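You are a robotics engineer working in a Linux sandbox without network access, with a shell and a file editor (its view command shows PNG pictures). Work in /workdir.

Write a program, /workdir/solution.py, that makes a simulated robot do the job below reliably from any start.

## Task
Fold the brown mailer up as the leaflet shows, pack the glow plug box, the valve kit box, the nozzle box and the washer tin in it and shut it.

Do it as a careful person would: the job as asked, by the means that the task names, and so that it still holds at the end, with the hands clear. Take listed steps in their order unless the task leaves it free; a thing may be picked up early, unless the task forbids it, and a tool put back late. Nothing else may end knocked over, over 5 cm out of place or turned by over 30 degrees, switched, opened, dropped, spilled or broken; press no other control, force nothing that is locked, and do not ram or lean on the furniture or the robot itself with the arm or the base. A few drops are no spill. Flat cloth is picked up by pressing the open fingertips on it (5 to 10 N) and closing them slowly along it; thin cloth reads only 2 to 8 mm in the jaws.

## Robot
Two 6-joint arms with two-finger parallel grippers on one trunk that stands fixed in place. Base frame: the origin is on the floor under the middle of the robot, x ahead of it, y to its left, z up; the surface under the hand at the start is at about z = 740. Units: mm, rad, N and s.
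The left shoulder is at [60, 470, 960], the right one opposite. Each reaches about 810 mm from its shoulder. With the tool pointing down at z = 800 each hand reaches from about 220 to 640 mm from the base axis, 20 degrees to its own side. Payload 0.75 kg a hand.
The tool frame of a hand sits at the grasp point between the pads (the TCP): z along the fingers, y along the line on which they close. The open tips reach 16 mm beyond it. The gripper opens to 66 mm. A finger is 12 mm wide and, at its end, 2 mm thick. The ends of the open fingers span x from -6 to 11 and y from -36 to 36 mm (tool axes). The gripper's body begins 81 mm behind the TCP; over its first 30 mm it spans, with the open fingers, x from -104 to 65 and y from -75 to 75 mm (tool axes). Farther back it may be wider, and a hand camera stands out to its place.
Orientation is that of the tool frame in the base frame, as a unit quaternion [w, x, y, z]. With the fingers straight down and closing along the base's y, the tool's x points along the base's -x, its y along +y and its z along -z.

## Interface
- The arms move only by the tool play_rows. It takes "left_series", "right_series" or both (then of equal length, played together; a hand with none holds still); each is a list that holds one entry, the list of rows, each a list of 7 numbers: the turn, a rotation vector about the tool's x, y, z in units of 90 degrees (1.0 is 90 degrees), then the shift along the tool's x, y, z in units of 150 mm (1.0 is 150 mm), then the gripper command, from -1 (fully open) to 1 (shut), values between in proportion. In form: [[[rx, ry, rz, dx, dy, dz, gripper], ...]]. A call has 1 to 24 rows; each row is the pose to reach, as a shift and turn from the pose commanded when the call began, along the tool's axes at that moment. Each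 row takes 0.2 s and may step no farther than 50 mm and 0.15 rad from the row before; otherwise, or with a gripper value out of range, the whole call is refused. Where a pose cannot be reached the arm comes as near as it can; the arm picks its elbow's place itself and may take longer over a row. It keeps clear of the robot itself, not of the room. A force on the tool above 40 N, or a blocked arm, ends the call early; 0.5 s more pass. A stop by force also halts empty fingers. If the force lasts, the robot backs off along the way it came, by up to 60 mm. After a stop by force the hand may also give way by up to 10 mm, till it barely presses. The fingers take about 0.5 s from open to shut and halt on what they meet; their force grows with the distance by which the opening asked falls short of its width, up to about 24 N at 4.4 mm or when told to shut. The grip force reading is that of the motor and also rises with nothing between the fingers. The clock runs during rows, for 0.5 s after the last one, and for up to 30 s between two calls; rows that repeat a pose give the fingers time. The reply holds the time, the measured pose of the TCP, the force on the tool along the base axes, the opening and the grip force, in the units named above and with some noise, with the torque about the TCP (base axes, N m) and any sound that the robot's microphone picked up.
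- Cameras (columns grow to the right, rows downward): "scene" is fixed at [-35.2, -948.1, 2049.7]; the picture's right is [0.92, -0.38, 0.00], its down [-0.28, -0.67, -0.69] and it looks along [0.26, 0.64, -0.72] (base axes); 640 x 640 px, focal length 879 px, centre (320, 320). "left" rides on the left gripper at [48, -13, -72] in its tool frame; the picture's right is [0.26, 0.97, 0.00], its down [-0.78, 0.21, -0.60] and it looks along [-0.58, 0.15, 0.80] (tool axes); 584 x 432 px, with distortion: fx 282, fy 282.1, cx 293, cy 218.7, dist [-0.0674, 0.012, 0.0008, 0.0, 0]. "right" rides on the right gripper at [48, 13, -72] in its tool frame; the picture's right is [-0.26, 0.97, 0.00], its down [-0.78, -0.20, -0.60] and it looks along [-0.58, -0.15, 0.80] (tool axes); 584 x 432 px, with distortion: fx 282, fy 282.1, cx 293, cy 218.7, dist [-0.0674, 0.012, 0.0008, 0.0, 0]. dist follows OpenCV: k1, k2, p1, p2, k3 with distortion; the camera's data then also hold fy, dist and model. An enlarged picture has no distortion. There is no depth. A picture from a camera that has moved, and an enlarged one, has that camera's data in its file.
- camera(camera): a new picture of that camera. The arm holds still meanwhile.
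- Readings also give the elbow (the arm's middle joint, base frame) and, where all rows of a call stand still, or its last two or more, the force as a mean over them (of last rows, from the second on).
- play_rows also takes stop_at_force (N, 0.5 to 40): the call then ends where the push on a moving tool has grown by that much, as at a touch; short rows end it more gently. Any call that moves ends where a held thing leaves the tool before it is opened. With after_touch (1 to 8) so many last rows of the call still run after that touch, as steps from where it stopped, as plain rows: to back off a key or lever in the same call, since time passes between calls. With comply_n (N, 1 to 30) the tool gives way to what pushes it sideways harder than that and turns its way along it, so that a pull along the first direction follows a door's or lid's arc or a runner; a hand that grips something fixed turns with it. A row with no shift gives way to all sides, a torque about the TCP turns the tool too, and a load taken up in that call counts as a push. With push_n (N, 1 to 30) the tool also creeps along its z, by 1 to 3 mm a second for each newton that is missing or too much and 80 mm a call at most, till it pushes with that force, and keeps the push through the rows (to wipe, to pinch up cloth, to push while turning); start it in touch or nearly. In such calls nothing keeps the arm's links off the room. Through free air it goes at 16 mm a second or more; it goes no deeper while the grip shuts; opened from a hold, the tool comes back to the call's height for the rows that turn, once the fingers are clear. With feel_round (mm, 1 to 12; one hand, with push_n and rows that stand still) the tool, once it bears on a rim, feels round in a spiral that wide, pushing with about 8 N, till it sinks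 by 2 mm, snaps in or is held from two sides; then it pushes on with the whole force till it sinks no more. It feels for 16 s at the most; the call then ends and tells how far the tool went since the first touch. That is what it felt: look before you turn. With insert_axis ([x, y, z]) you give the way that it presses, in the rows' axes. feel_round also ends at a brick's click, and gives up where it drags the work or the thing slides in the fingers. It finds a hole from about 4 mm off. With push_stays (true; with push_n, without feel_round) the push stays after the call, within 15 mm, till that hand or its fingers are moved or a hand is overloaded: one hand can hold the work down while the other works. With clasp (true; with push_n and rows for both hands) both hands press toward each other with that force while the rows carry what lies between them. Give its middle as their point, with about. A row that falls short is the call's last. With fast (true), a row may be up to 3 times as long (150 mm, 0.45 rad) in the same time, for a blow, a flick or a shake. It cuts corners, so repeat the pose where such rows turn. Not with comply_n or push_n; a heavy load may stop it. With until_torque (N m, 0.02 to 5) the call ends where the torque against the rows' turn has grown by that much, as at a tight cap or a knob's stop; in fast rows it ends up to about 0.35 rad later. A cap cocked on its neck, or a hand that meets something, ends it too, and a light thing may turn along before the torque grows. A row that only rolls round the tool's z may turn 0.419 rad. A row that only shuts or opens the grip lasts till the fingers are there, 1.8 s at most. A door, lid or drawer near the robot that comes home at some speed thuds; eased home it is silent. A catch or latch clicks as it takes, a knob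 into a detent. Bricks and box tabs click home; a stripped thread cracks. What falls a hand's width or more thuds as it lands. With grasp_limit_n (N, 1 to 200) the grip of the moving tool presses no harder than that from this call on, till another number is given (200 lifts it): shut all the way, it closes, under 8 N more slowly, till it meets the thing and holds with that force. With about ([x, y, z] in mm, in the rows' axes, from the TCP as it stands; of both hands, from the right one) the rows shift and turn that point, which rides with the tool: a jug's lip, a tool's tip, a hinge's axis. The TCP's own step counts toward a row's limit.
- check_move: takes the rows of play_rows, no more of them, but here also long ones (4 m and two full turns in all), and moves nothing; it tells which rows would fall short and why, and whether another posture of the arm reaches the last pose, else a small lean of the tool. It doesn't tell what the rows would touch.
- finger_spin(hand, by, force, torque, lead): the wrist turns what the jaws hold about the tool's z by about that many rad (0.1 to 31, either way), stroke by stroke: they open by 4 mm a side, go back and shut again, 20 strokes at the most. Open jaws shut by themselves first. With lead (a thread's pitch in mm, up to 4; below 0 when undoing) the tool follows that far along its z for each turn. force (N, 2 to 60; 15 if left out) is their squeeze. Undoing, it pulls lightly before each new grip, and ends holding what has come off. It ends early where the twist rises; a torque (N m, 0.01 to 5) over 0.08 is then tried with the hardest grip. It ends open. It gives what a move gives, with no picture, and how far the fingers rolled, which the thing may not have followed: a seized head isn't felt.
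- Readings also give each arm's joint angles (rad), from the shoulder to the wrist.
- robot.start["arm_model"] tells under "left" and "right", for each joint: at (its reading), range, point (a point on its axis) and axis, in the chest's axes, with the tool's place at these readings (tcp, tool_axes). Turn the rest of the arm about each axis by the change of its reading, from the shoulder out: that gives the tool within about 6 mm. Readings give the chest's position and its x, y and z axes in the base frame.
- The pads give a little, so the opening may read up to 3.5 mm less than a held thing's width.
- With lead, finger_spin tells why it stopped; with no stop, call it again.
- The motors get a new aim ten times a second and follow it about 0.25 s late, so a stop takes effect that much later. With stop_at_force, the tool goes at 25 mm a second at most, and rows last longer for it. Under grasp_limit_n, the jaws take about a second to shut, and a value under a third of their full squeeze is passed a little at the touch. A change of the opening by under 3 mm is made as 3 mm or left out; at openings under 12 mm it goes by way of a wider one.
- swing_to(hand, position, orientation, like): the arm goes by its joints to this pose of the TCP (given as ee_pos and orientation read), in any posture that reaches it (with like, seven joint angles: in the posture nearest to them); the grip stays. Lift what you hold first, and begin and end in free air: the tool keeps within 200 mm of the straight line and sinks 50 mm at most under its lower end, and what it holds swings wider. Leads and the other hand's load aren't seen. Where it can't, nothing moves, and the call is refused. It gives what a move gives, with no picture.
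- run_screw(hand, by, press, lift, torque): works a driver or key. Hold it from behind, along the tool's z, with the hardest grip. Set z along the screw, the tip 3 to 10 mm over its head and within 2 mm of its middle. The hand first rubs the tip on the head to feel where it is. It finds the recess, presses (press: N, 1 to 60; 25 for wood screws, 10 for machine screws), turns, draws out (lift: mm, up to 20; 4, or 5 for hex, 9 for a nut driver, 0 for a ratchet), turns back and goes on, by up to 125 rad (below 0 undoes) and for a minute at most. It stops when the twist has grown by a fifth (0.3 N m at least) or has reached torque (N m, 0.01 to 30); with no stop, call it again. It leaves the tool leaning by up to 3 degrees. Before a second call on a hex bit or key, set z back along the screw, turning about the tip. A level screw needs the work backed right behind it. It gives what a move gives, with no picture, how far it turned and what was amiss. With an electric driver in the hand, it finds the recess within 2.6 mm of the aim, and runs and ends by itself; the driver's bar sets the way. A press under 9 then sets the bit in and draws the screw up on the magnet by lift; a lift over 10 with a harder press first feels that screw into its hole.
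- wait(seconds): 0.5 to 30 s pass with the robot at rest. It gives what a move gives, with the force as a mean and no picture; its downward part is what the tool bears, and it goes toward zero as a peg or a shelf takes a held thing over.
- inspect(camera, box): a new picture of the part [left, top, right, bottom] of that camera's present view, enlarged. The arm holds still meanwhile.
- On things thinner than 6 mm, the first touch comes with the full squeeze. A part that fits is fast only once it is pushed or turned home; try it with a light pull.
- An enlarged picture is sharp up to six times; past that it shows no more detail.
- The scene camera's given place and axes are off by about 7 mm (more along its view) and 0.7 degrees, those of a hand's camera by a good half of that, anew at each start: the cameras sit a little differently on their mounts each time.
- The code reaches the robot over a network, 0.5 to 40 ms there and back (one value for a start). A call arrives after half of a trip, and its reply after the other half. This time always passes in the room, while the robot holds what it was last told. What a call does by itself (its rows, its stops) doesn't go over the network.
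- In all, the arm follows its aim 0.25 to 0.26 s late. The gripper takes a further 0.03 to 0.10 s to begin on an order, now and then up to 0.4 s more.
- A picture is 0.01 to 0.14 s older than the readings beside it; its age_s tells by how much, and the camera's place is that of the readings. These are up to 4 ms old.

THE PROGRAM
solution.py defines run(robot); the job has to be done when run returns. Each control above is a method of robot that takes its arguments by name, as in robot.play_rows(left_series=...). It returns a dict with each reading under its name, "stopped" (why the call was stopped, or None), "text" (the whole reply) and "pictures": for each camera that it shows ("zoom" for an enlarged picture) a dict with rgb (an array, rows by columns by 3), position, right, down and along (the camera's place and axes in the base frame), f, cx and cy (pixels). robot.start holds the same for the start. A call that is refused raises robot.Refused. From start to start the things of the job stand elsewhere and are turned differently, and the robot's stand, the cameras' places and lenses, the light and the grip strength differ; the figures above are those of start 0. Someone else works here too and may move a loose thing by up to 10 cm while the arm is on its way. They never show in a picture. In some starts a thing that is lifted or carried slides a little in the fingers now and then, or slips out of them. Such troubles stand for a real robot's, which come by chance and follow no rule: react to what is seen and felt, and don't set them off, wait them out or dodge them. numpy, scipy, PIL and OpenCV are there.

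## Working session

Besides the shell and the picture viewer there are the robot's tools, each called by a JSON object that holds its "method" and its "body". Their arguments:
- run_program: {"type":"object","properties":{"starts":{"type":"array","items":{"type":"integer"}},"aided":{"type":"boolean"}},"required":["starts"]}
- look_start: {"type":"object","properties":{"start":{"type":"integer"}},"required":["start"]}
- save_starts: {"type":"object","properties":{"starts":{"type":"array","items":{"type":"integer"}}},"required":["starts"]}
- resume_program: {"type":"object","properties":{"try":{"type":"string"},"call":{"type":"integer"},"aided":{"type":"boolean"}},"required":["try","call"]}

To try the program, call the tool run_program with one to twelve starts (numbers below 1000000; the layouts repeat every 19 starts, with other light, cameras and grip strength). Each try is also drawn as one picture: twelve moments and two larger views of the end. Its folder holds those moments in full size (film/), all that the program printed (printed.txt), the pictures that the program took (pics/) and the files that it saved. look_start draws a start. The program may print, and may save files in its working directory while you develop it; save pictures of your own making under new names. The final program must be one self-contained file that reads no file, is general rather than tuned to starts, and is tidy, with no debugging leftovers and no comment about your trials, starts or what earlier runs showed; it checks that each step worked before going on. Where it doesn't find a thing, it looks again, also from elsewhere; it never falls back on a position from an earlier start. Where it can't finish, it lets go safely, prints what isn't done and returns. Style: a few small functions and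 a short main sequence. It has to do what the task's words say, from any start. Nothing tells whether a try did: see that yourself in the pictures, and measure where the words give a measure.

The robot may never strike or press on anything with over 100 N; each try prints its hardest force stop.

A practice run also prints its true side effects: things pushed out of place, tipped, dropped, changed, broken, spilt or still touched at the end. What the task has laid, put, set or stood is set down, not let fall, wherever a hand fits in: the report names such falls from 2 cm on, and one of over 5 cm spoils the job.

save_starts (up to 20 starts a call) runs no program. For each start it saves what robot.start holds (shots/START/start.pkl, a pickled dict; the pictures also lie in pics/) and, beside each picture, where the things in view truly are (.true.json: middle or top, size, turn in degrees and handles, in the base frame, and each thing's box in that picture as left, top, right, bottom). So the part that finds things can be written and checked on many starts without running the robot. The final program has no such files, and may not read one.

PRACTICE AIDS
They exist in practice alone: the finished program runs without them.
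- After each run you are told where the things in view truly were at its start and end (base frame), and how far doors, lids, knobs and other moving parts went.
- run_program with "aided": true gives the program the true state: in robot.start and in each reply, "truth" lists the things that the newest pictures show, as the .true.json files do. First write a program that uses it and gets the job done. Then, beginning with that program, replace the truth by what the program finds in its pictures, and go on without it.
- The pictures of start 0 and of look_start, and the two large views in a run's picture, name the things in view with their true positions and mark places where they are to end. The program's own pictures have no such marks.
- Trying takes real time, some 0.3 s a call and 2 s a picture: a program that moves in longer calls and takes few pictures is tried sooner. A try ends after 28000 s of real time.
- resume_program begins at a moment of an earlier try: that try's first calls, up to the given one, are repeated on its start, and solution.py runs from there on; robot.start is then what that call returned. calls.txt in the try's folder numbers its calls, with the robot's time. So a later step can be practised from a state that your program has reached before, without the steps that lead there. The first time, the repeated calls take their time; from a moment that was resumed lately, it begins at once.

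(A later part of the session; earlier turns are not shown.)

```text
truly, parts that move: brown mailer left outer wall turns from 90 (shut) to 0 (open) degrees: -0 at the start, -1.7 to 90.4 on the way, 89.5 at the end; brown mailer front wall turns from 90 (shut) to 0 (open) degrees: 0 at the start, 0 to 138.5 on the way, 89.5 at the end; brown mailer back wall turns from 90 (shut) to 0 (open) degrees: -0 at the start, -0.1 to 145.1 on the way, 89.8 at the end; brown mailer left front ear turns from 90 (shut) to 0 (open) degrees: -0 at the start, -5.4 to 154.3 on the way, 89.5 at the end; brown mailer left back ear turns from 90 (shut) to 0 (open) degrees: 0 at the start, -23.5 to 157.7 on the way, 89.5 at the end; brown mailer left wall top turns from 90 (shut) to 0 (open) degrees: 0 at the start, 0 to 95.2 on the way, 94.8 at the end; brown mailer left inner wall turns from 90 (shut) to 0 (open) degrees: 0 at the start, 0 to 100.1 on the way, 84.5 at the end; brown mailer right outer wall turns from 90 (shut) to 0 (open) degrees: -0 at the start, -5.7 to 90.4 on the way, 89.6 at the end
Could not pack the things (attempt 1 of 4): there is no place where the hands can do it
Could not pack the things (attempt 2 of 4): there is no place where the hands can do it
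Could not pack the things (attempt 3 of 4): there is no place where the hands can do it
Could not pack the things (attempt 4 of 4): there is no place where the hands can do it
Not done: pack the things, check the wings, refold the left wing, refold the right wing, shut the lid

start 160: the program ran to its end; ended at 1524 s after 653 calls; force stops 0; side effects: none; picture: runs/118_start160/film.png
truly, at the start (base frame, mm): brown mailer middle [360.0, 241.0, 741.0], turned -67.0 degrees; glow plug box middle [539.0, -111.0, 762.0], turned -75.0 degrees; brown mailer inside top [364.0, 242.0, 743.0], turned -67.0 degrees; valve kit box middle [471.0, -94.0, 761.0], turned -75.0 degrees; nozzle box middle [355.0, -110.0, 762.0], turned -81.0 degrees; washer tin middle [420.0, -178.0, 761.0], turned -78.0 degrees; spares board middle [449.0, -129.0, 746.0], turned -78.0 degrees; brown mailer right front ear middle [329.0, 104.0, 741.0], turned to -0.0 degrees (shut 90.0, open 0.0); brown mailer front wall middle [284.0, 208.0, 741.0], turned to 0.0 degrees (shut 90.0, open 0.0); blue cloth middle [428.0, -324.0, 758.0], its own corners [[541.0, -274.0, 751.0], [511.0, -359.0, 741.0], [330.0, -324.0, 741.0], [420.0, -234.0, 748.0]], 26% lying open; brown mailer right outer wall middle [408.0, 128.0, 741.0], turned to -0.0 degrees (shut 90.0, open 0.0); brown mailer right wall top middle [421.0, 98.0, 741.0], turned to 0.0 degrees (shut 90.0, open 0.0); brown mailer right inner wall middle [433.0, 69.0, 741.0], turned to 0.0 degrees (shut 90.0, open 0.0); brown mailer right back ear middle [480.0, 168.0, 741.0], turned to 0.0 degrees (shut 90.0, open 0.0); brown mailer back wall middle [437.0, 273.0, 741.0], turned to -0.0 degrees (shut 90.0, open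 0.0); brown mailer left front ear middle [241.0, 314.0, 741.0], turned to -0.0 degrees (shut 90.0, open 0.0)
truly, at the end (base frame, mm): brown mailer left wall top middle [347.0, 291.0, 799.0], turned to 94.9 degrees (shut 90.0, open 0.0); brown mailer left outer wall middle [346.0, 294.0, 771.0], turned to 89.5 degrees (shut 90.0, open 0.0); brown mailer left lid wing middle [351.0, 284.0, 776.0], turned to 89.5 degrees (shut 90.0, open 0.0); brown mailer left inner wall middle [349.0, 287.0, 770.0], turned to 84.4 degrees (shut 90.0, open 0.0); orange t-shirt middle [312.0, 617.0, 783.0], its own corners (two of the hem, then the upper outer ends) [[195.0, 598.0, 749.0], [348.0, 639.0, 745.0], [233.0, 487.0, 756.0], [222.0, 684.0, 749.0]], the middle of its top edge [450.0, 567.0, 746.0], 14% lying open; blue cloth middle [428.0, -324.0, 758.0], its own corners [[541.0, -274.0, 751.0], [511.0, -359.0, 741.0], [330.0, -324.0, 741.0], [420.0, -234.0, 748.0]], 26% lying open; laundry tray middle [320.0, 610.0, 762.0], turned -81.0 degrees; brown mailer lid middle [379.0, 206.0, 797.0], turned to 91.2 degrees (shut 90.0, open 0.0); brown mailer back wall middle [429.0, 225.0, 771.0], turned to 91.3 degrees (shut 90.0, open 0.0); brown mailer front wall middle [328.0, 187.0, 770.0], turned to 89.1 degrees (shut 90.0, open 0.0); brown mailer right wall top middle [411.0, 122.0, 800.0], turned to 83.0 degrees (shut 90.0, open 0.0); brown mailer right lid wing middle [408.0, 131.0, 776.0], turned to 92.7 degrees (shut 90.0, open 0.0); brown mailer right inner wall middle [409.0, 125.0, 772.0], turned to 96.2 degrees (shut 90.0, open 0.0); brown mailer right outer wall middle [412.0, 119.0, 771.0], turned to 89.6 degrees (shut 90.0, open 0.0); spares board middle [449.0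, -129.0, 746.0], turned -78.0 degrees
truly, parts that move: brown mailer right front ear turns from 90 (shut) to 0 (open) degrees: -0 at the start, -13.1 to 159 on the way, 89.5 at the end; brown mailer front wall turns from 90 (shut) to 0 (open) degrees: 0 at the start, 0 to 142.7 on the way, 89.1 at the end; brown mailer right outer wall turns from 90 (shut) to 0 (open) degrees: -0 at the start, -2.8 to 90.6 on the way, 89.6 at the end; brown mailer right wall top turns from 90 (shut) to 0 (open) degrees: 0 at the start, -0.3 to 98.2 on the way, 83 at the end; brown mailer right inner wall turns from 90 (shut) to 0 (open) degrees: 0 at the start, 0 to 98.7 on the way, 96.2 at the end; brown mailer right back ear turns from 90 (shut) to 0 (open) degrees: 0 at the start, -7.1 to 157.1 on the way, 89.5 at the end; brown mailer back wall turns from 90 (shut) to 0 (open) degrees: -0 at the start, -0 to 139.5 on the way, 91.3 at the end; brown mailer left front ear turns from 90 (shut) to 0 (open) degrees: -0 at the start, -13.1 to 156.9 on the way, 89.5 at the end

start 161: the program ran to its end; ended at 1525 s after 661 calls; force stops 0; side effects: none; picture: runs/118_start161/film.png
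truly, at the start (base frame, mm): brown mailer middle [388.0, 231.0, 741.0], turned -92.0 degrees; glow plug box middle [576.0, -107.0, 762.0], turned -83.0 degrees; brown mailer inside top [392.0, 231.0, 743.0], turned -92.0 degrees; valve kit box middle [510.0, -81.0, 761.0], turned -83.0 degrees; nozzle box middle [394.0, -82.0, 762.0], turned -89.0 degrees; washer tin middle [449.0, -158.0, 761.0], turned -86.0 degrees; brown mailer front wall middle [306.0, 235.0, 741.0], turned to 0.0 degrees (shut 90.0, open 0.0); brown mailer back wall middle [472.0, 228.0, 741.0], turned to -0.0 degrees (shut 90.0, open 0.0); brown mailer right outer wall middle [383.0, 109.0, 741.0], turned to -0.0 degrees (shut 90.0, open 0.0); brown mailer right front ear middle [302.0, 121.0, 741.0], turned to -0.0 degrees (shut 90.0, open 0.0); brown mailer left front ear middle [312.0, 348.0, 741.0], turned to -0.0 degrees (shut 90.0, open 0.0); brown mailer left outer wall middle [394.0, 354.0, 741.0], turned to -0.0 degrees (shut 90.0, open 0.0); brown mailer right wall top middle [382.0, 77.0, 741.0], turned to 0.0 degrees (shut 90.0, open 0.0); brown mailer right back ear middle [465.0, 114.0, 741.0], turned to 0.0 degrees (shut 90.0, open 0.0); brown mailer left back ear middle [475.0, 341.0, 741.0], turned to 0.0 degrees (shut 90.0, open 0.0); brown mailer left wall top middle [395.0, 386.0, 741.0], turned to 0.0 degrees (shut 90.0, open 0.0)
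truly, at the end (base frame, mm): brown mailer right wall top middle [366.0, 297.0, 800.0], turned to 84.0 degrees (shut 90.0, open 0.0); brown mailer right outer wall middle [365.0, 300.0, 771.0], turned to 89.5 degrees (shut 90.0, open 0.0); orange t-shirt middle [308.0, 609.0, 783.0], its own corners (two of the hem, then the upper outer ends) [[192.0, 585.0, 749.0], [343.0, 633.0, 745.0], [235.0, 476.0, 756.0], [216.0, 673.0, 749.0]], the middle of its top edge [449.0, 566.0, 746.0], 14% lying open; brown mailer right lid wing middle [369.0, 288.0, 776.0], turned to 92.1 degrees (shut 90.0, open 0.0); brown mailer right inner wall middle [368.0, 293.0, 772.0], turned to 95.3 degrees (shut 90.0, open 0.0); laundry tray middle [316.0, 604.0, 762.0], turned -78.0 degrees; blue cloth middle [464.0, -326.0, 758.0], its own corners [[575.0, -272.0, 751.0], [548.0, -357.0, 741.0], [366.0, -330.0, 741.0], [452.0, -236.0, 748.0]], 26% lying open; brown mailer lid middle [395.0, 211.0, 797.0], turned to 91.2 degrees (shut 90.0, open 0.0); brown mailer back wall middle [344.0, 194.0, 771.0], turned to 91.3 degrees (shut 90.0, open 0.0); brown mailer front wall middle [447.0, 228.0, 770.0], turned to 89.1 degrees (shut 90.0, open 0.0); brown mailer left wall top middle [424.0, 125.0, 799.0], turned to 94.4 degrees (shut 90.0, open 0.0); brown mailer left lid wing middle [420.0, 134.0, 776.0], turned to 91.4 degrees (shut 90.0, open 0.0); brown mailer left inner wall middle [422.0, 129.0, 770.0], turned to 84.8 degrees (shut 90.0, open 0.0); brown mailer left outer wall middle [425.0, 122.0, 771.0], turned to 89.5 degrees (shut 90.0, open 0.0)
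truly, parts that move: brown mailer front wall turns from 90 (shut) to 0 (open) degrees: 0 at the start, 0 to 141.8 on the way, 89.1 at the end; brown mailer back wall turns from 90 (shut) to 0 (open) degrees: -0 at the start, -0 to 142.1 on the way, 91.3 at the end; brown mailer right outer wall turns from 90 (shut) to 0 (open) degrees: -0 at the start, -0.9 to 90.6 on the way, 89.5 at the end; brown mailer right front ear turns from 90 (shut) to 0 (open) degrees: -0 at the start, -11.3 to 158.4 on the way, 89.5 at the end; brown mailer left front ear turns from 90 (shut) to 0 (open) degrees: -0 at the start, -11.3 to 154.7 on the way, 89.5 at the end; brown mailer left outer wall turns from 90 (shut) to 0 (open) degrees: -0 at the start, -2.9 to 90.8 on the way, 89.5 at the end; brown mailer right wall top turns from 90 (shut) to 0 (open) degrees: 0 at the start, -0.3 to 97.6 on the way, 84 at the end; brown mailer right back ear turns from 90 (shut) to 0 (open) degrees: 0 at the start, -12.6 to 158.9 on the way, 89.5 at the end

start 162: the program ran to its end; ended at 1578 s after 666 calls; force stops 0; side effects: none; picture: runs/118_start162/film.png
truly, at the start (base frame, mm): brown mailer middle [378.0, 193.0, 741.0], turned -81.0 degrees; glow plug box middle [518.0, -132.0, 762.0], turned -80.0 degrees; brown mailer inside top [382.0, 193.0, 743.0], turned -81.0 degrees; valve kit box middle [451.0, -111.0, 761.0], turned -80.0 degrees; nozzle box middle [335.0, -118.0, 762.0], turned -86.0 degrees; washer tin middle [395.0, -190.0, 761.0], turned -83.0 degrees; brown mailer front wall middle [296.0, 180.0, 741.0], turned to 0.0 degrees (shut 90.0, open 0.0); brown mailer right front ear middle [315.0, 68.0, 741.0], turned to -0.0 degrees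 (shut 90.0, open 0.0); brown mailer right outer wall middle [397.0, 72.0, 741.0], turned to -0.0 degrees (shut 90.0, open 0.0); brown mailer right wall top middle [401.0, 40.0, 741.0], turned to 0.0 degrees (shut 90.0, open 0.0); brown mailer left front ear middle [280.0, 293.0, 741.0], turned to -0.0 degrees (shut 90.0, open 0.0); brown mailer back wall middle [460.0, 205.0, 741.0], turned to -0.0 degrees (shut 90.0, open 0.0); brown mailer right inner wall middle [406.0, 8.0, 741.0], turned to 0.0 degrees (shut 90.0, open 0.0); brown mailer right back ear middle [476.0, 93.0, 741.0], turned to 0.0 degrees (shut 90.0, open 0.0); brown mailer left outer wall middle [360.0, 314.0, 741.0], turned to -0.0 degrees (shut 90.0, open 0.0); brown mailer left wall top middle [355.0, 346.0, 741.0], turned to 0.0 degrees (shut 90.0, open 0.0)
truly, at the end (base frame, mm): blue cloth middle [362.0, -375.0, 758.0], its own corners [[481.0, -342.0, 751.0], [439.0, -421.0, 741.0], [265.0, -360.0, 741.0], [367.0, -284.0, 748.0]], 26% lying open; orange t-shirt middle [384.0, 573.0, 783.0], its own corners (two of the hem, then the upper outer ends) [[265.0, 572.0, 749.0], [423.0, 590.0, 745.0], [287.0, 456.0, 756.0], [305.0, 653.0, 749.0]], the middle of its top edge [514.0, 504.0, 746.0], 14% lying open; brown mailer right wall top middle [369.0, 278.0, 800.0], turned to 82.7 degrees (shut 90.0, open 0.0); brown mailer right outer wall middle [368.0, 282.0, 771.0], turned to 89.6 degrees (shut 90.0, open 0.0); brown mailer right inner wall middle [369.0, 275.0, 772.0], turned to 96.5 degrees (shut 90.0, open 0.0); brown mailer right lid wing middle [370.0, 268.0, 776.0], turned to 95.6 degrees (shut 90.0, open 0.0); laundry tray middle [391.0, 566.0, 762.0], turned -89.0 degrees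; brown mailer lid middle [389.0, 191.0, 797.0], turned to 91.2 degrees (shut 90.0, open 0.0); brown mailer back wall middle [338.0, 178.0, 771.0], turned to 91.3 degrees (shut 90.0, open 0.0); brown mailer front wall middle [443.0, 203.0, 770.0], turned to 89.1 degrees (shut 90.0, open 0.0); brown mailer tuck flap middle [440.0, 203.0, 769.0], turned to 88.4 degrees (shut 90.0, open 0.0); spares board middle [427.0, -144.0, 746.0], turned -83.0 degrees; brown mailer left wall top middle [411.0, 103.0, 799.0], turned to 94.6 degrees (shut 90.0, open 0.0); brown mailer left lid wing middle [408.0, 111.0, 776.0], turned to 89.8 degrees (shut 90.0, open 0.0); brown mailer left inner wall middle [410.0, 107.0, 770.0], turned to 84.6 degrees (shut 90.0, open 0.0); yellow peg middle [621.0, -283.0, 746.0], turned 6.0 degrees
truly, parts that move: brown mailer front wall turns from 90 (shut) to 0 (open) degrees: 0 at the start, 0 to 140.4 on the way, 89.1 at the end; brown mailer right front ear turns from 90 (shut) to 0 (open) degrees: -0 at the start, -8.3 to 161.2 on the way, 89.5 at the end; brown mailer right outer wall turns from 90 (shut) to 0 (open) degrees: -0 at the start, -2.9 to 90.6 on the way, 89.6 at the end; brown mailer right wall top turns from 90 (shut) to 0 (open) degrees: 0 at the start, -1.6 to 98.7 on the way, 82.7 at the end; brown mailer left front ear turns from 90 (shut) to 0 (open) degrees: -0 at the start, -8.3 to 151.8 on the way, 89.5 at the end; brown mailer back wall turns from 90 (shut) to 0 (open) degrees: -0 at the start, -0.1 to 140.1 on the way, 91.3 at the end; brown mailer right inner wall turns from 90 (shut) to 0 (open) degrees: 0 at the start, 0 to 100.2 on the way, 96.5 at the end; brown mailer right back ear turns from 90 (shut) to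 0 (open) degrees: 0 at the start, -8.3 to 155.2 on the way, 89.5 at the end

start 163: the program ran to its end; ended at 1558 s after 683 calls; force stops 0; side effects: none; picture: runs/118_start163/film.png
truly, at the start (base frame, mm): brown mailer middle [353.0, 149.0, 741.0], turned -78.0 degrees; glow plug box middle [563.0, -163.0, 762.0], turned -78.0 degrees; brown mailer inside top [357.0, 150.0, 743.0], turned -78.0 degrees; valve kit box middle [495.0, -143.0, 761.0], turned -78.0 degrees; nozzle box middle [379.0, -152.0, 762.0], turned -84.0 degrees; washer tin middle [441.0, -224.0, 761.0], turned -81.0 degrees; brown mailer right outer wall middle [378.0, 29.0, 741.0], turned to -0.0 degrees (shut 90.0, open 0.0); brown mailer right front ear middle [297.0, 21.0, 741.0], turned to -0.0 degrees (shut 90.0, open 0.0); brown mailer front wall middle [272.0, 132.0, 741.0], turned to 0.0 degrees (shut 90.0, open 0.0); brown mailer right wall top middle [385.0, -3.0, 741.0], turned to 0.0 degrees (shut 90.0, open 0.0); brown mailer right back ear middle [456.0, 55.0, 741.0], turned to 0.0 degrees (shut 90.0, open 0.0); brown mailer back wall middle [434.0, 166.0, 741.0], turned to -0.0 degrees (shut 90.0, open 0.0); brown mailer right inner wall middle [392.0, -34.0, 741.0], turned to 0.0 degrees (shut 90.0, open 0.0); brown mailer left front ear middle [250.0, 243.0, 741.0], turned to -0.0 degrees (shut 90.0, open 0.0); brown mailer left outer wall middle [328.0, 269.0, 741.0], turned to -0.0 degrees (shut 90.0, open 0.0); brown mailer right lid wing middle [536.0, 82.0, 741.0], turned to 0.0 degrees (shut 90.0, open 0.0)
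truly, at the end (base frame, mm): brown mailer middle [385.0, 185.0, 741.0], turned 106.0 degrees; orange t-shirt middle [337.0, 540.0, 783.0], its own corners (two of the hem, then the upper outer ends) [[220.0, 524.0, 749.0], [374.0, 561.0, 745.0], [255.0, 412.0, 756.0], [250.0, 610.0, 749.0]], the middle of its top edge [474.0, 486.0, 746.0], 14% lying open; brown mailer right wall top middle [359.0, 272.0, 800.0], turned to 82.6 degrees (shut 90.0, open 0.0); laundry tray middle [345.0, 533.0, 762.0], turned -82.0 degrees; blue cloth middle [428.0, -404.0, 758.0], its own corners [[543.0, -357.0, 751.0], [510.0, -441.0, 741.0], [330.0, -401.0, 741.0], [422.0, -313.0, 748.0]], 26% lying open; brown mailer right outer wall middle [358.0, 275.0, 771.0], turned to 89.6 degrees (shut 90.0, open 0.0); brown mailer right lid wing middle [361.0, 262.0, 776.0], turned to 93.6 degrees (shut 90.0, open 0.0); brown mailer right inner wall middle [360.0, 268.0, 772.0], turned to 96.6 degrees (shut 90.0, open 0.0); brown mailer lid middle [384.0, 185.0, 797.0], turned to 91.1 degrees (shut 90.0, open 0.0); brown mailer back wall middle [334.0, 170.0, 771.0], turned to 91.3 degrees (shut 90.0, open 0.0); brown mailer front wall middle [437.0, 201.0, 770.0], turned to 89.1 degrees (shut 90.0, open 0.0); spares board middle [472.0, -177.0, 746.0], turned -81.0 degrees; brown mailer left wall top middle [410.0, 99.0, 799.0], turned to 94.2 degrees (shut 90.0, open 0.0); brown mailer left inner wall middle [409.0, 102.0, 771.0], turned to 85.0 degrees (shut 90.0, open 0.0)
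truly, parts that move: brown mailer right outer wall turns from 90 (shut) to 0 (open) degrees: -0 at the start, -4.6 to 90.6 on the way, 89.6 at the end; brown mailer right front ear turns from 90 (shut) to 0 (open) degrees: -0 at the start, -11.8 to 158.5 on the way, 89.5 at the end; brown mailer front wall turns from 90 (shut) to 0 (open) degrees: 0 at the start, 0 to 142 on the way, 89.1 at the end; brown mailer right wall top turns from 90 (shut) to 0 (open) degrees: 0 at the start, -0.4 to 98.6 on the way, 82.6 at the end; brown mailer right back ear turns from 90 (shut) to 0 (open) degrees: 0 at the start, -8 to 157.2 on the way, 89.5 at the end; brown mailer back wall turns from 90 (shut) to 0 (open) degrees: -0 at the start, -0.2 to 140 on the way, 91.3 at the end; brown mailer right inner wall turns from 90 (shut) to 0 (open) degrees: 0 at the start, 0 to 99.6 on the way, 96.6 at the end; brown mailer left front ear turns from 90 (shut) to 0 (open) degrees: -0 at the start, -11.8 to 152.9 on the way, 89.5 at the end

start 164: the program ran to its end; ended at 1739 s after 729 calls; force stops 0; side effects: none; picture: runs/118_start164/film.png
truly, at the start (base frame, mm): brown mailer middle [481.0, 341.0, 741.0], turned -149.0 degrees; glow plug box middle [539.0, -47.0, 762.0], turned -95.0 degrees; brown mailer inside top [483.0, 338.0, 743.0], turned -149.0 degrees; valve kit box middle [480.0, -9.0, 761.0], turned -95.0 degrees; nozzle box middle [366.0, 15.0, 762.0], turned -101.0 degrees; washer tin middle [404.0, -71.0, 761.0], turned -98.0 degrees; brown mailer front wall middle [439.0, 412.0, 741.0], turned to 0.0 degrees (shut 90.0, open 0.0); brown mailer right front ear middle [342.0, 354.0, 741.0], turned to -0.0 degrees (shut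 90.0, open 0.0); brown mailer back wall middle [523.0, 270.0, 741.0], turned to -0.0 degrees (shut 90.0, open 0.0); brown mailer right outer wall middle [376.0, 279.0, 741.0], turned to -0.0 degrees (shut 90.0, open 0.0); brown mailer left front ear middle [537.0, 469.0, 741.0], turned to -0.0 degrees (shut 90.0, open 0.0); brown mailer left outer wall middle [586.0, 404.0, 741.0], turned to -0.0 degrees (shut 90.0, open 0.0); spares board middle [448.0, -35.0, 746.0], turned -98.0 degrees; brown mailer right wall top middle [348.0, 262.0, 741.0], turned to 0.0 degrees (shut 90.0, open 0.0); brown mailer right back ear middle [425.0, 213.0, 741.0], turned to 0.0 degrees (shut 90.0, open 0.0); brown mailer left wall top middle [614.0, 420.0, 741.0], turned to 0.0 degrees (shut 90.0, open 0.0)
truly, at the end (base frame, mm): brown mailer left wall top middle [341.0, 399.0, 799.0], turned to 94.9 degrees (shut 90.0, open 0.0); brown mailer left lid wing middle [344.0, 391.0, 776.0], turned to 90.3 degrees (shut 90.0, open 0.0); brown mailer left outer wall middle [340.0, 402.0, 771.0], turned to 89.5 degrees (shut 90.0, open 0.0); brown mailer left inner wall middle [342.0, 396.0, 770.0], turned to 84.4 degrees (shut 90.0, open 0.0); brown mailer lid middle [366.0, 313.0, 797.0], turned to 91.2 degrees (shut 90.0, open 0.0); brown mailer front wall middle [313.0, 298.0, 770.0], turned to 89.1 degrees (shut 90.0, open 0.0); brown mailer tuck flap middle [316.0, 298.0, 769.0], turned to 88.4 degrees (shut 90.0, open 0.0); brown mailer back wall middle [417.0, 327.0, 771.0], turned to 91.3 degrees (shut 90.0, open 0.0); blue cloth middle [381.0, -291.0, 758.0], its own corners [[501.0, -259.0, 751.0], [458.0, -338.0, 741.0], [285.0, -276.0, 741.0], [387.0, -200.0, 748.0]],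 26% lying open; brown mailer right wall top middle [391.0, 226.0, 799.0], turned to 91.6 degrees (shut 90.0, open 0.0); brown mailer right inner wall middle [389.0, 229.0, 771.0], turned to 87.7 degrees (shut 90.0, open 0.0); brown mailer right outer wall middle [391.0, 223.0, 771.0], turned to 89.5 degrees (shut 90.0, open 0.0); orange t-shirt middle [414.0, 672.0, 783.0], its own corners (two of the hem, then the upper outer ends) [[296.0, 673.0, 749.0], [454.0, 687.0, 745.0], [314.0, 557.0, 756.0], [338.0, 754.0, 749.0]], the middle of its top edge [542.0, 599.0, 746.0], 14% lying open; laundry tray middle [421.0, 667.0, 762.0], turned -91.0 degrees
truly, parts that move: brown mailer front wall turns from 90 (shut) to 0 (open) degrees: 0 at the start, 0 to 145.1 on the way, 89.1 at the end; brown mailer right front ear turns from 90 (shut) to 0 (open) degrees: -0 at the start, -19.6 to 167 on the way, 89.5 at the end; brown mailer back wall turns from 90 (shut) to 0 (open) degrees: -0 at the start, -0.1 to 141 on the way, 91.3 at the end; brown mailer right outer wall turns from 90 (shut) to 0 (open) degrees: -0 at the start, -0.8 to 90.6 on the way, 89.5 at the end; brown mailer left front ear turns from 90 (shut) to 0 (open) degrees: -0 at the start, -19.6 to 156.2 on the way, 89.5 at the end; brown mailer left outer wall turns from 90 (shut) to 0 (open) degrees: -0 at the start, -0.1 to 91 on the way, 89.5 at the end; brown mailer right wall top turns from 90 (shut) to 0 (open) degrees: 0 at the start, -1.1 to 97.3 on the way, 91.6 at the end; brown mailer right back ear turns from 90 (shut) to 0 (open) degrees: 0 at the start, -10.1 to 161 on the way, 89.5 at the end

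start 165: the program ran to its end; ended at 1487 s after 664 calls; force stops 0; side effects: none; picture: runs/118_start165/film.png
truly, at the start (base frame, mm): brown mailer middle [302.0, 328.0, 741.0], turned -80.0 degrees; glow plug box middle [524.0, -11.0, 762.0], turned -74.0 degrees; brown mailer inside top [306.0, 329.0, 743.0], turned -80.0 degrees; valve kit box middle [454.0, 4.0, 761.0], turned -74.0 degrees; nozzle box middle [340.0, -16.0, 762.0], turned -80.0 degrees; washer tin middle [407.0, -82.0, 761.0], turned -77.0 degrees; spares board middle [434.0, -32.0, 746.0], turned -77.0 degrees; brown mailer back wall middle [384.0, 343.0, 741.0], turned to -0.0 degrees (shut 90.0, open 0.0); brown mailer lid middle [464.0, 357.0, 741.0], turned to -0.0 degrees (shut 90.0, open 0.0); brown mailer left lid wing middle [447.0, 458.0, 741.0], turned to 0.0 degrees (shut 90.0, open 0.0); brown mailer left back ear middle [363.0, 454.0, 741.0], turned to 0.0 degrees (shut 90.0, open 0.0); blue cloth middle [408.0, -232.0, 758.0], its own corners [[521.0, -182.0, 751.0], [491.0, -266.0, 741.0], [310.0, -231.0, 741.0], [400.0, -141.0, 748.0]], 26% lying open; brown mailer right inner wall middle [335.0, 144.0, 741.0], turned to 0.0 degrees (shut 90.0, open 0.0); brown mailer right lid wing middle [483.0, 255.0, 741.0], turned to 0.0 degrees (shut 90.0, open 0.0); brown mailer right back ear middle [402.0, 230.0, 741.0], turned to 0.0 degrees (shut 90.0, open 0.0); brown mailer tuck flap middle [541.0, 370.0, 741.0], turned to -0.0 degrees (shut 90.0, open 0.0)
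truly, at the end (base frame, mm): brown mailer right wall top middle [344.0, 306.0, 800.0], turned to 85.0 degrees (shut 90.0, open 0.0); brown mailer right outer wall middle [343.0, 309.0, 771.0], turned to 89.5 degrees (shut 90.0, open 0.0); brown mailer right inner wall middle [345.0, 302.0, 772.0], turned to 94.2 degrees (shut 90.0, open 0.0); brown mailer lid middle [368.0, 219.0, 797.0], turned to 91.2 degrees (shut 90.0, open 0.0); brown mailer back wall middle [317.0, 204.0, 771.0], turned to 91.3 degrees (shut 90.0, open 0.0); blue cloth middle [408.0, -232.0, 758.0], its own corners [[521.0, -182.0, 751.0], [491.0, -266.0, 741.0], [310.0, -231.0, 741.0], [400.0, -141.0, 748.0]], 26% lying open; brown mailer front wall middle [421.0, 233.0, 770.0], turned to 89.1 degrees (shut 90.0, open 0.0); orange t-shirt middle [293.0, 709.0, 783.0], its own corners (two of the hem, then the upper outer ends) [[176.0, 690.0, 749.0], [329.0, 732.0, 745.0], [214.0, 579.0, 756.0], [203.0, 777.0, 749.0]], the middle of its top edge [431.0, 660.0, 746.0], 14% lying open; laundry tray middle [301.0, 703.0, 762.0], turned -81.0 degrees; brown mailer left wall top middle [392.0, 132.0, 799.0], turned to 94.9 degrees (shut 90.0, open 0.0); brown mailer left lid wing middle [389.0, 141.0, 776.0], turned to 93.2 degrees (shut 90.0, open 0.0); brown mailer left inner wall middle [391.0, 136.0, 770.0], turned to 84.4 degrees (shut 90.0, open 0.0); brown mailer left outer wall middle [393.0, 129.0, 771.0], turned to 89.5 degrees (shut 90.0, open 0.0)
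truly, parts that move: brown mailer back wall turns from 90 (shut) to 0 (open) degrees: -0 at the start, -0 to 141.7 on the way, 91.3 at the end; brown mailer lid turns from 90 (shut) to 0 (open) degrees: -0 at the start, -4.2 to 91.2 on the way, 91.2 at the end; brown mailer left lid wing turns from 90 (shut) to 0 (open) degrees: 0 at the start, -14.8 to 166.8 on the way, 93.2 at the end; brown mailer left back ear turns from 90 (shut) to 0 (open) degrees: 0 at the start, -14.8 to 159.4 on the way, 89.5 at the end; brown mailer right inner wall turns from 90 (shut) to 0 (open) degrees: 0 at the start, 0 to 98.2 on the way, 94.2 at the end; brown mailer right lid wing turns from 90 (shut) to 0 (open) degrees: 0 at the start, -0.2 to 165.6 on the way, 92.9 at the end; brown mailer right back ear turns from 90 (shut) to 0 (open) degrees: 0 at the start, -11.6 to 164.1 on the way, 89.5 at the end; brown mailer tuck flap turns from 90 (shut) to 0 (open) degrees: -0 at the start, -0 to 141.7 on the way, 88.4 at the end

start 166: the program ran to its end; ended at 1506 s after 641 calls; force stops 0; side effects: none; picture: runs/118_start166/film.png
truly, at the start (base frame, mm): brown mailer middle [388.0, 128.0, 741.0], turned -76.0 degrees; glow plug box middle [536.0, -216.0, 762.0], turned -86.0 degrees; brown mailer inside top [392.0, 129.0, 743.0], turned -76.0 degrees; valve kit box middle [471.0, -187.0, 761.0], turned -86.0 degrees; nozzle box middle [355.0, -182.0, 762.0], turned -92.0 degrees; washer tin middle [407.0, -261.0, 761.0], turned -89.0 degrees; brown mailer front wall middle [308.0, 107.0, 741.0], turned to 0.0 degrees (shut 90.0, open 0.0); brown mailer right front ear middle [337.0, -3.0, 741.0], turned to -0.0 degrees (shut 90.0,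 open 0.0); brown mailer right outer wall middle [418.0, 9.0, 741.0], turned to -0.0 degrees (shut 90.0, open 0.0); blue cloth middle [403.0, -434.0, 758.0], its own corners [[519.0, -391.0, 751.0], [483.0, -473.0, 741.0], [305.0, -427.0, 741.0], [401.0, -343.0, 748.0]], 26% lying open; spares board middle [444.0, -218.0, 746.0], turned -89.0 degrees; brown mailer right wall top middle [426.0, -23.0, 741.0], turned to 0.0 degrees (shut 90.0, open 0.0); brown mailer back wall middle [469.0, 148.0, 741.0], turned to -0.0 degrees (shut 90.0, open 0.0); brown mailer left front ear middle [281.0, 218.0, 741.0], turned to -0.0 degrees (shut 90.0, open 0.0); brown mailer right back ear middle [495.0, 38.0, 741.0], turned to 0.0 degrees (shut 90.0, open 0.0); brown mailer right inner wall middle [434.0, -53.0, 741.0], turned to 0.0 degrees (shut 90.0, open 0.0)
truly, at the end (base frame, mm): brown mailer middle [379.0, 179.0, 741.0], turned 106.0 degrees; orange t-shirt middle [350.0, 513.0, 783.0], its own corners (two of the hem, then the upper outer ends) [[232.0, 502.0, 749.0], [387.0, 533.0, 745.0], [263.0, 389.0, 756.0], [265.0, 586.0, 749.0]], the middle of its top edge [485.0, 455.0, 746.0], 14% lying open; blue cloth middle [403.0, -434.0, 758.0], its own corners [[519.0, -391.0, 751.0], [483.0, -473.0, 741.0], [305.0, -427.0, 741.0], [401.0, -343.0, 748.0]], 26% lying open; brown mailer right wall top middle [353.0, 266.0, 800.0], turned to 82.6 degrees (shut 90.0, open 0.0); laundry tray middle [358.0, 506.0, 762.0], turned -84.0 degrees; brown mailer right outer wall middle [352.0, 269.0, 771.0], turned to 89.6 degrees (shut 90.0, open 0.0); brown mailer right inner wall middle [354.0, 262.0, 772.0], turned to 96.6 degrees (shut 90.0, open 0.0); brown mailer right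 lid wing middle [355.0, 256.0, 776.0], turned to 93.7 degrees (shut 90.0, open 0.0); brown mailer lid middle [379.0, 179.0, 797.0], turned to 91.2 degrees (shut 90.0, open 0.0); brown mailer back wall middle [328.0, 164.0, 771.0], turned to 91.3 degrees (shut 90.0, open 0.0); brown mailer front wall middle [431.0, 195.0, 770.0], turned to 89.1 degrees (shut 90.0, open 0.0); spares board middle [444.0, -218.0, 746.0], turned -89.0 degrees; brown mailer left wall top middle [404.0, 93.0, 799.0], turned to 94.2 degrees (shut 90.0, open 0.0); brown mailer left lid wing middle [401.0, 100.0, 776.0], turned to 89.0 degrees (shut 90.0, open 0.0); brown mailer left inner wall middle [403.0, 96.0, 771.0], turned to 85.0 degrees (shut 90.0, open 0.0)
truly, parts that move: brown mailer front wall turns from 90 (shut) to 0 (open) degrees: 0 at the start, 0 to 143.3 on the way, 89.1 at the end; brown mailer right front ear turns from 90 (shut) to 0 (open) degrees: -0 at the start, -14.5 to 162.6 on the way, 89.5 at the end; brown mailer right outer wall turns from 90 (shut) to 0 (open) degrees: -0 at the start, -0.5 to 90.5 on the way, 89.6 at the end; brown mailer right wall top turns from 90 (shut) to 0 (open) degrees: 0 at the start, -0.7 to 98.7 on the way, 82.6 at the end; brown mailer back wall turns from 90 (shut) to 0 (open) degrees: -0 at the start, -0.1 to 140.7 on the way, 91.3 at the end; brown mailer left front ear turns from 90 (shut) to 0 (open) degrees: -0 at the start, -14.5 to 151 on the way, 89.5 at the end; brown mailer right back ear turns from 90 (shut) to 0 (open) degrees: 0 at the start, -9.7 to 158.3 on the way, 89.5 at the end; brown mailer right inner wall turns from 90 (shut) to 0 (open) degrees: 0 at the start, 0 to 100.5 on the way, 96.6 at the end

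start 167: the program ran to its end; ended at 1615 s after 701 calls; force stops 0; side effects: none; picture: runs/118_start167/film.png
truly, at the start (base frame, mm): brown mailer middle [375.0, 359.0, 741.0], turned -67.0 degrees; glow plug box middle [571.0, 43.0, 762.0], turned -77.0 degrees; brown mailer inside top [379.0, 360.0, 743.0], turned -67.0 degrees; valve kit box middle [502.0, 61.0, 761.0], turned -77.0 degrees; nozzle box middle [387.0, 49.0, 762.0], turned -83.0 degrees; washer tin middle [450.0, -21.0, 761.0], turned -80.0 degrees; brown mailer back wall middle [451.0, 392.0, 741.0], turned to -0.0 degrees (shut 90.0, open 0.0); brown mailer right back ear middle [495.0, 287.0, 741.0], turned to 0.0 degrees (shut 90.0, open 0.0); brown mailer right outer wall middle [424.0, 246.0, 741.0], turned to -0.0 degrees (shut 90.0, open 0.0); brown mailer lid middle [526.0, 424.0, 741.0], turned to -0.0 degrees (shut 90.0, open 0.0); brown mailer front wall middle [299.0, 326.0, 741.0], turned to 0.0 degrees (shut 90.0, open 0.0); brown mailer left back ear middle [405.0, 495.0, 741.0], turned to 0.0 degrees (shut 90.0, open 0.0); brown mailer right lid wing middle [568.0, 329.0, 741.0], turned to 0.0 degrees (shut 90.0, open 0.0); brown mailer right wall top middle [437.0, 216.0, 741.0], turned to 0.0 degrees (shut 90.0, open 0.0); brown mailer left outer wall middle [326.0, 471.0, 741.0], turned to -0.0 degrees (shut 90.0, open 0.0); brown mailer right front ear middle [345.0, 222.0, 741.0], turned to -0.0 degrees (shut 90.0, open 0.0)
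truly, at the end (base frame, mm): brown mailer left wall top middle [343.0, 316.0, 799.0], turned to 94.6 degrees (shut 90.0, open 0.0); brown mailer left outer wall middle [342.0, 319.0, 771.0], turned to 89.6 degrees (shut 90.0, open 0.0); brown mailer left inner wall middle [344.0, 312.0, 770.0], turned to 84.7 degrees (shut 90.0, open 0.0); brown mailer lid middle [367.0, 229.0, 797.0], turned to 91.2 degrees (shut 90.0, open 0.0); brown mailer front wall middle [315.0, 214.0, 770.0], turned to 89.1 degrees (shut 90.0, open 0.0); brown mailer back wall middle [418.0, 243.0, 771.0], turned to 91.3 degrees (shut 90.0, open 0.0); brown mailer right wall top middle [391.0, 142.0, 800.0], turned to 85.7 degrees (shut 90.0, open 0.0); orange t-shirt middle [274.0, 720.0, 783.0], its own corners (two of the hem, then the upper outer ends) [[159.0, 690.0, 749.0], [307.0, 745.0, 745.0], [208.0, 583.0, 756.0], [178.0, 778.0, 749.0]], the middle of its top edge [416.0, 684.0, 746.0], 14% lying open; brown mailer right lid wing middle [389.0, 151.0, 776.0], turned to 93.7 degrees (shut 90.0, open 0.0); brown mailer right inner wall middle [390.0, 146.0, 772.0], turned to 93.6 degrees (shut 90.0, open 0.0); brown mailer right outer wall middle [392.0, 139.0, 771.0], turned to 89.5 degrees (shut 90.0, open 0.0); laundry tray middle [283.0, 714.0, 762.0], turned -75.0 degrees; blue cloth middle [478.0, -206.0, 758.0], its own corners [[586.0, -146.0, 751.0], [564.0, -232.0, 741.0], [381.0, -215.0, 741.0], [462.0, -117.0, 748.0]], 26% lying open
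truly, parts that move: brown mailer back wall turns from 90 (shut) to 0 (open) degrees: -0 at the start, -0.1 to 143.1 on the way, 91.3 at the end; brown mailer right back ear turns from 90 (shut) to 0 (open) degrees: 0 at the start, -14.7 to 156.5 on the way, 89.5 at the end; brown mailer right outer wall turns from 90 (shut) to 0 (open) degrees: -0 at the start, -0.7 to 90.6 on the way, 89.5 at the end; brown mailer lid turns from 90 (shut) to 0 (open) degrees: -0 at the start, -2.5 to 91.2 on the way, 91.2 at the end; brown mailer front wall turns from 90 (shut) to 0 (open) degrees: 0 at the start, 0 to 146.5 on the way, 89.1 at the end; brown mailer left back ear turns from 90 (shut) to 0 (open) degrees: 0 at the start, -18.5 to 158.3 on the way, 89.5 at the end; brown mailer right lid wing turns from 90 (shut) to 0 (open) degrees: 0 at the start, 0 to 167.4 on the way, 93.7 at the end; brown mailer right wall top turns from 90 (shut) to 0 (open) degrees: 0 at the start, -0.5 to 98.2 on the way, 85.7 at the end
Could not pack the things (attempt 1 of 4): the mailer does not seem to be where it was

start 168: the program ran to its end; ended at 1545 s after 647 calls; force stops 0; side effects: none; picture: runs/118_start168/film.png
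truly, at the start (base frame, mm): brown mailer middle [375.0, 135.0, 741.0], turned -88.0 degrees; glow plug box middle [531.0, -235.0, 762.0], turned -81.0 degrees; brown mailer inside top [379.0, 136.0, 743.0], turned -88.0 degrees; valve kit box middle [465.0, -211.0, 761.0], turned -81.0 degrees; nozzle box middle [348.0, -215.0, 762.0], turned -87.0 degrees; washer tin middle [406.0, -290.0, 761.0], turned -84.0 degrees; blue cloth middle [379.0, -432.0, 758.0], its own corners [[497.0, -393.0, 751.0], [459.0, -474.0, 741.0], [282.0, -423.0, 741.0], [380.0, -341.0, 748.0]], 26% lying open; spares board middle [440.0, -244.0, 746.0], turned -84.0 degrees; brown mailer front wall middle [293.0, 132.0, 741.0], turned to 0.0 degrees (shut 90.0, open 0.0); brown mailer right front ear middle [298.0, 19.0, 741.0], turned to -0.0 degrees (shut 90.0, open 0.0); brown mailer right outer wall middle [380.0, 13.0, 741.0], turned to -0.0 degrees (shut 90.0, open 0.0); brown mailer back wall middle [458.0, 139.0, 741.0], turned to -0.0 degrees (shut 90.0, open 0.0); brown mailer right wall top middle [381.0, -19.0, 741.0], turned to 0.0 degrees (shut 90.0, open 0.0); brown mailer right back ear middle [461.0, 25.0, 741.0], turned to 0.0 degrees (shut 90.0, open 0.0); brown mailer right inner wall middle [382.0, -51.0, 741.0], turned to 0.0 degrees (shut 90.0, open 0.0); brown mailer left front ear middle [289.0, 246.0, 741.0], turned to -0.0 degrees (shut 90.0, open 0.0)
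truly, at the end (base frame, mm): brown mailer middle [377.0, 172.0, 742.0], turned -73.0 degrees; orange t-shirt middle [348.0, 515.0, 783.0], its own corners (two of the hem, then the upper outer ends) [[230.0, 507.0, 749.0], [386.0, 534.0, 745.0], [258.0, 393.0, 756.0], [265.0, 590.0, 749.0]], the middle of its top edge [482.0, 454.0, 746.0], 14% lying open; blue cloth middle [379.0, -432.0, 758.0], its own corners [[497.0, -393.0, 751.0], [459.0, -474.0, 741.0], [282.0, -423.0, 741.0], [380.0, -341.0, 748.0]], 26% lying open; brown mailer left wall top middle [350.0, 258.0, 799.0], turned to 94.9 degrees (shut 90.0, open 0.0); laundry tray middle [356.0, 508.0, 762.0], turned -86.0 degrees; brown mailer left outer wall middle [350.0, 262.0, 771.0], turned to 89.5 degrees (shut 90.0, open 0.0); brown mailer left lid wing middle [353.0, 251.0, 776.0], turned to 89.3 degrees (shut 90.0, open 0.0); brown mailer left inner wall middle [352.0, 255.0, 770.0], turned to 84.4 degrees (shut 90.0, open 0.0); brown mailer lid middle [377.0, 172.0, 797.0], turned to 91.1 degrees (shut 90.0, open 0.0); spares board middle [440.0, -244.0, 746.0], turned -84.0 degrees; brown mailer back wall middle [428.0, 188.0, 771.0], turned to 91.3 degrees (shut 90.0, open 0.0); brown mailer front wall middle [325.0, 156.0, 770.0], turned to 89.1 degrees (shut 90.0, open 0.0); brown mailer right wall top middle [403.0, 86.0, 800.0], turned to 82.0 degrees (shut 90.0, open 0.0); brown mailer right lid wing middle [401.0, 95.0, 776.0], turned to 94.4 degrees (shut 90.0, open 0.0); brown mailer right inner wall middle [402.0, 89.0, 772.0], turned to 97.2 degrees (shut 90.0, open 0.0)
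truly, parts that move: brown mailer front wall turns from 90 (shut) to 0 (open) degrees: 0 at the start, 0 to 147.4 on the way, 89.1 at the end; brown mailer right front ear turns from 90 (shut) to 0 (open) degrees: -0 at the start, -26.1 to 160.1 on the way, 89.5 at the end; brown mailer right outer wall turns from 90 (shut) to 0 (open) degrees: -0 at the start, -0.1 to 90.5 on the way, 89.6 at the end; brown mailer back wall turns from 90 (shut) to 0 (open) degrees: -0 at the start, -0 to 142.9 on the way, 91.3 at the end; brown mailer right wall top turns from 90 (shut) to 0 (open) degrees: 0 at the start, -1.5 to 98.7 on the way, 82 at the end; brown mailer right back ear turns from 90 (shut) to 0 (open) degrees: 0 at the start, -14.1 to 157.9 on the way, 89.5 at the end; brown mailer right inner wall turns from 90 (shut) to 0 (open) degrees: 0 at the start, 0 to 105.5 on the way, 97.2 at the end; brown mailer left front ear turns from 90 (shut) to 0 (open) degrees: -0 at the start, -26.1 to 153.6 on the way, 89.5 at the end
```

```bash
cd /workdir/runs; cmp /workdir/solution.py /workdir/bak20/solution_118.py && echo same; ls 118_start157/film; python3 - <<'E'
import cv2,glob,numpy as np
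im=cv2.imread('118_start157/film.png'); print(im.shape)
for f in sorted(glob.glob('118_start157/film/*')): print(f, cv2.imread(f).shape if f.endswith(('png','jpg')) else '')
E
tail -22 118_start159/calls.txt; ls 118_start159/pics | grep png | tail -14 | tr '\n' ' '
```

```text
same
00_0s.png
01_51s.png
02_90s.png
03_147s.png
04_271s.png
05_443s.png
06_625s.png
07_862s.png
08_1068s.png
09_1322s.png
10_1554s.png
11_1860s.png
(1000, 1280, 3)
118_start157/film/00_0s.png (400, 640, 3)
118_start157/film/01_51s.png (400, 640, 3)
118_start157/film/02_90s.png (400, 640, 3)
118_start157/film/03_147s.png (400, 640, 3)
118_start157/film/04_271s.png (400, 640, 3)
118_start157/film/05_443s.png (400, 640, 3)
118_start157/film/06_625s.png (400, 640, 3)
118_start157/film/07_862s.png (400, 640, 3)
118_start157/film/08_1068s.png (400, 640, 3)
118_start157/film/09_1322s.png (400, 640, 3)
118_start157/film/10_1554s.png (400, 640, 3)
118_start157/film/11_1860s.png (400, 640, 3)
495 1196.0 s camera
496 1200.5 s play_rows
497 1200.5 s camera
498 1205.2 s play_rows
499 1205.9 s swing_to
500 1240.1 s play_rows
501 1240.1 s camera
502 1245.8 s play_rows
503 1245.8 s camera
504 1251.2 s play_rows
505 1251.2 s camera
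506 1257.1 s play_rows
507 1257.8 s swing_to
508 1292.0 s play_rows
509 1292.0 s camera
510 1297.7 s play_rows
511 1297.7 s camera
512 1304.1 s play_rows
513 1304.1 s camera
514 1310.4 s play_rows
515 1311.2 s play_rows
516 1311.9 s swing_to
501_left.png 511_left.png 524_left.png 530_left.png 540_right.png 542_right.png 548_left.png 550_left.png 555_left.png 557_left.png 559_left.png 563_left.png 565_left.png 567_left.png 
```

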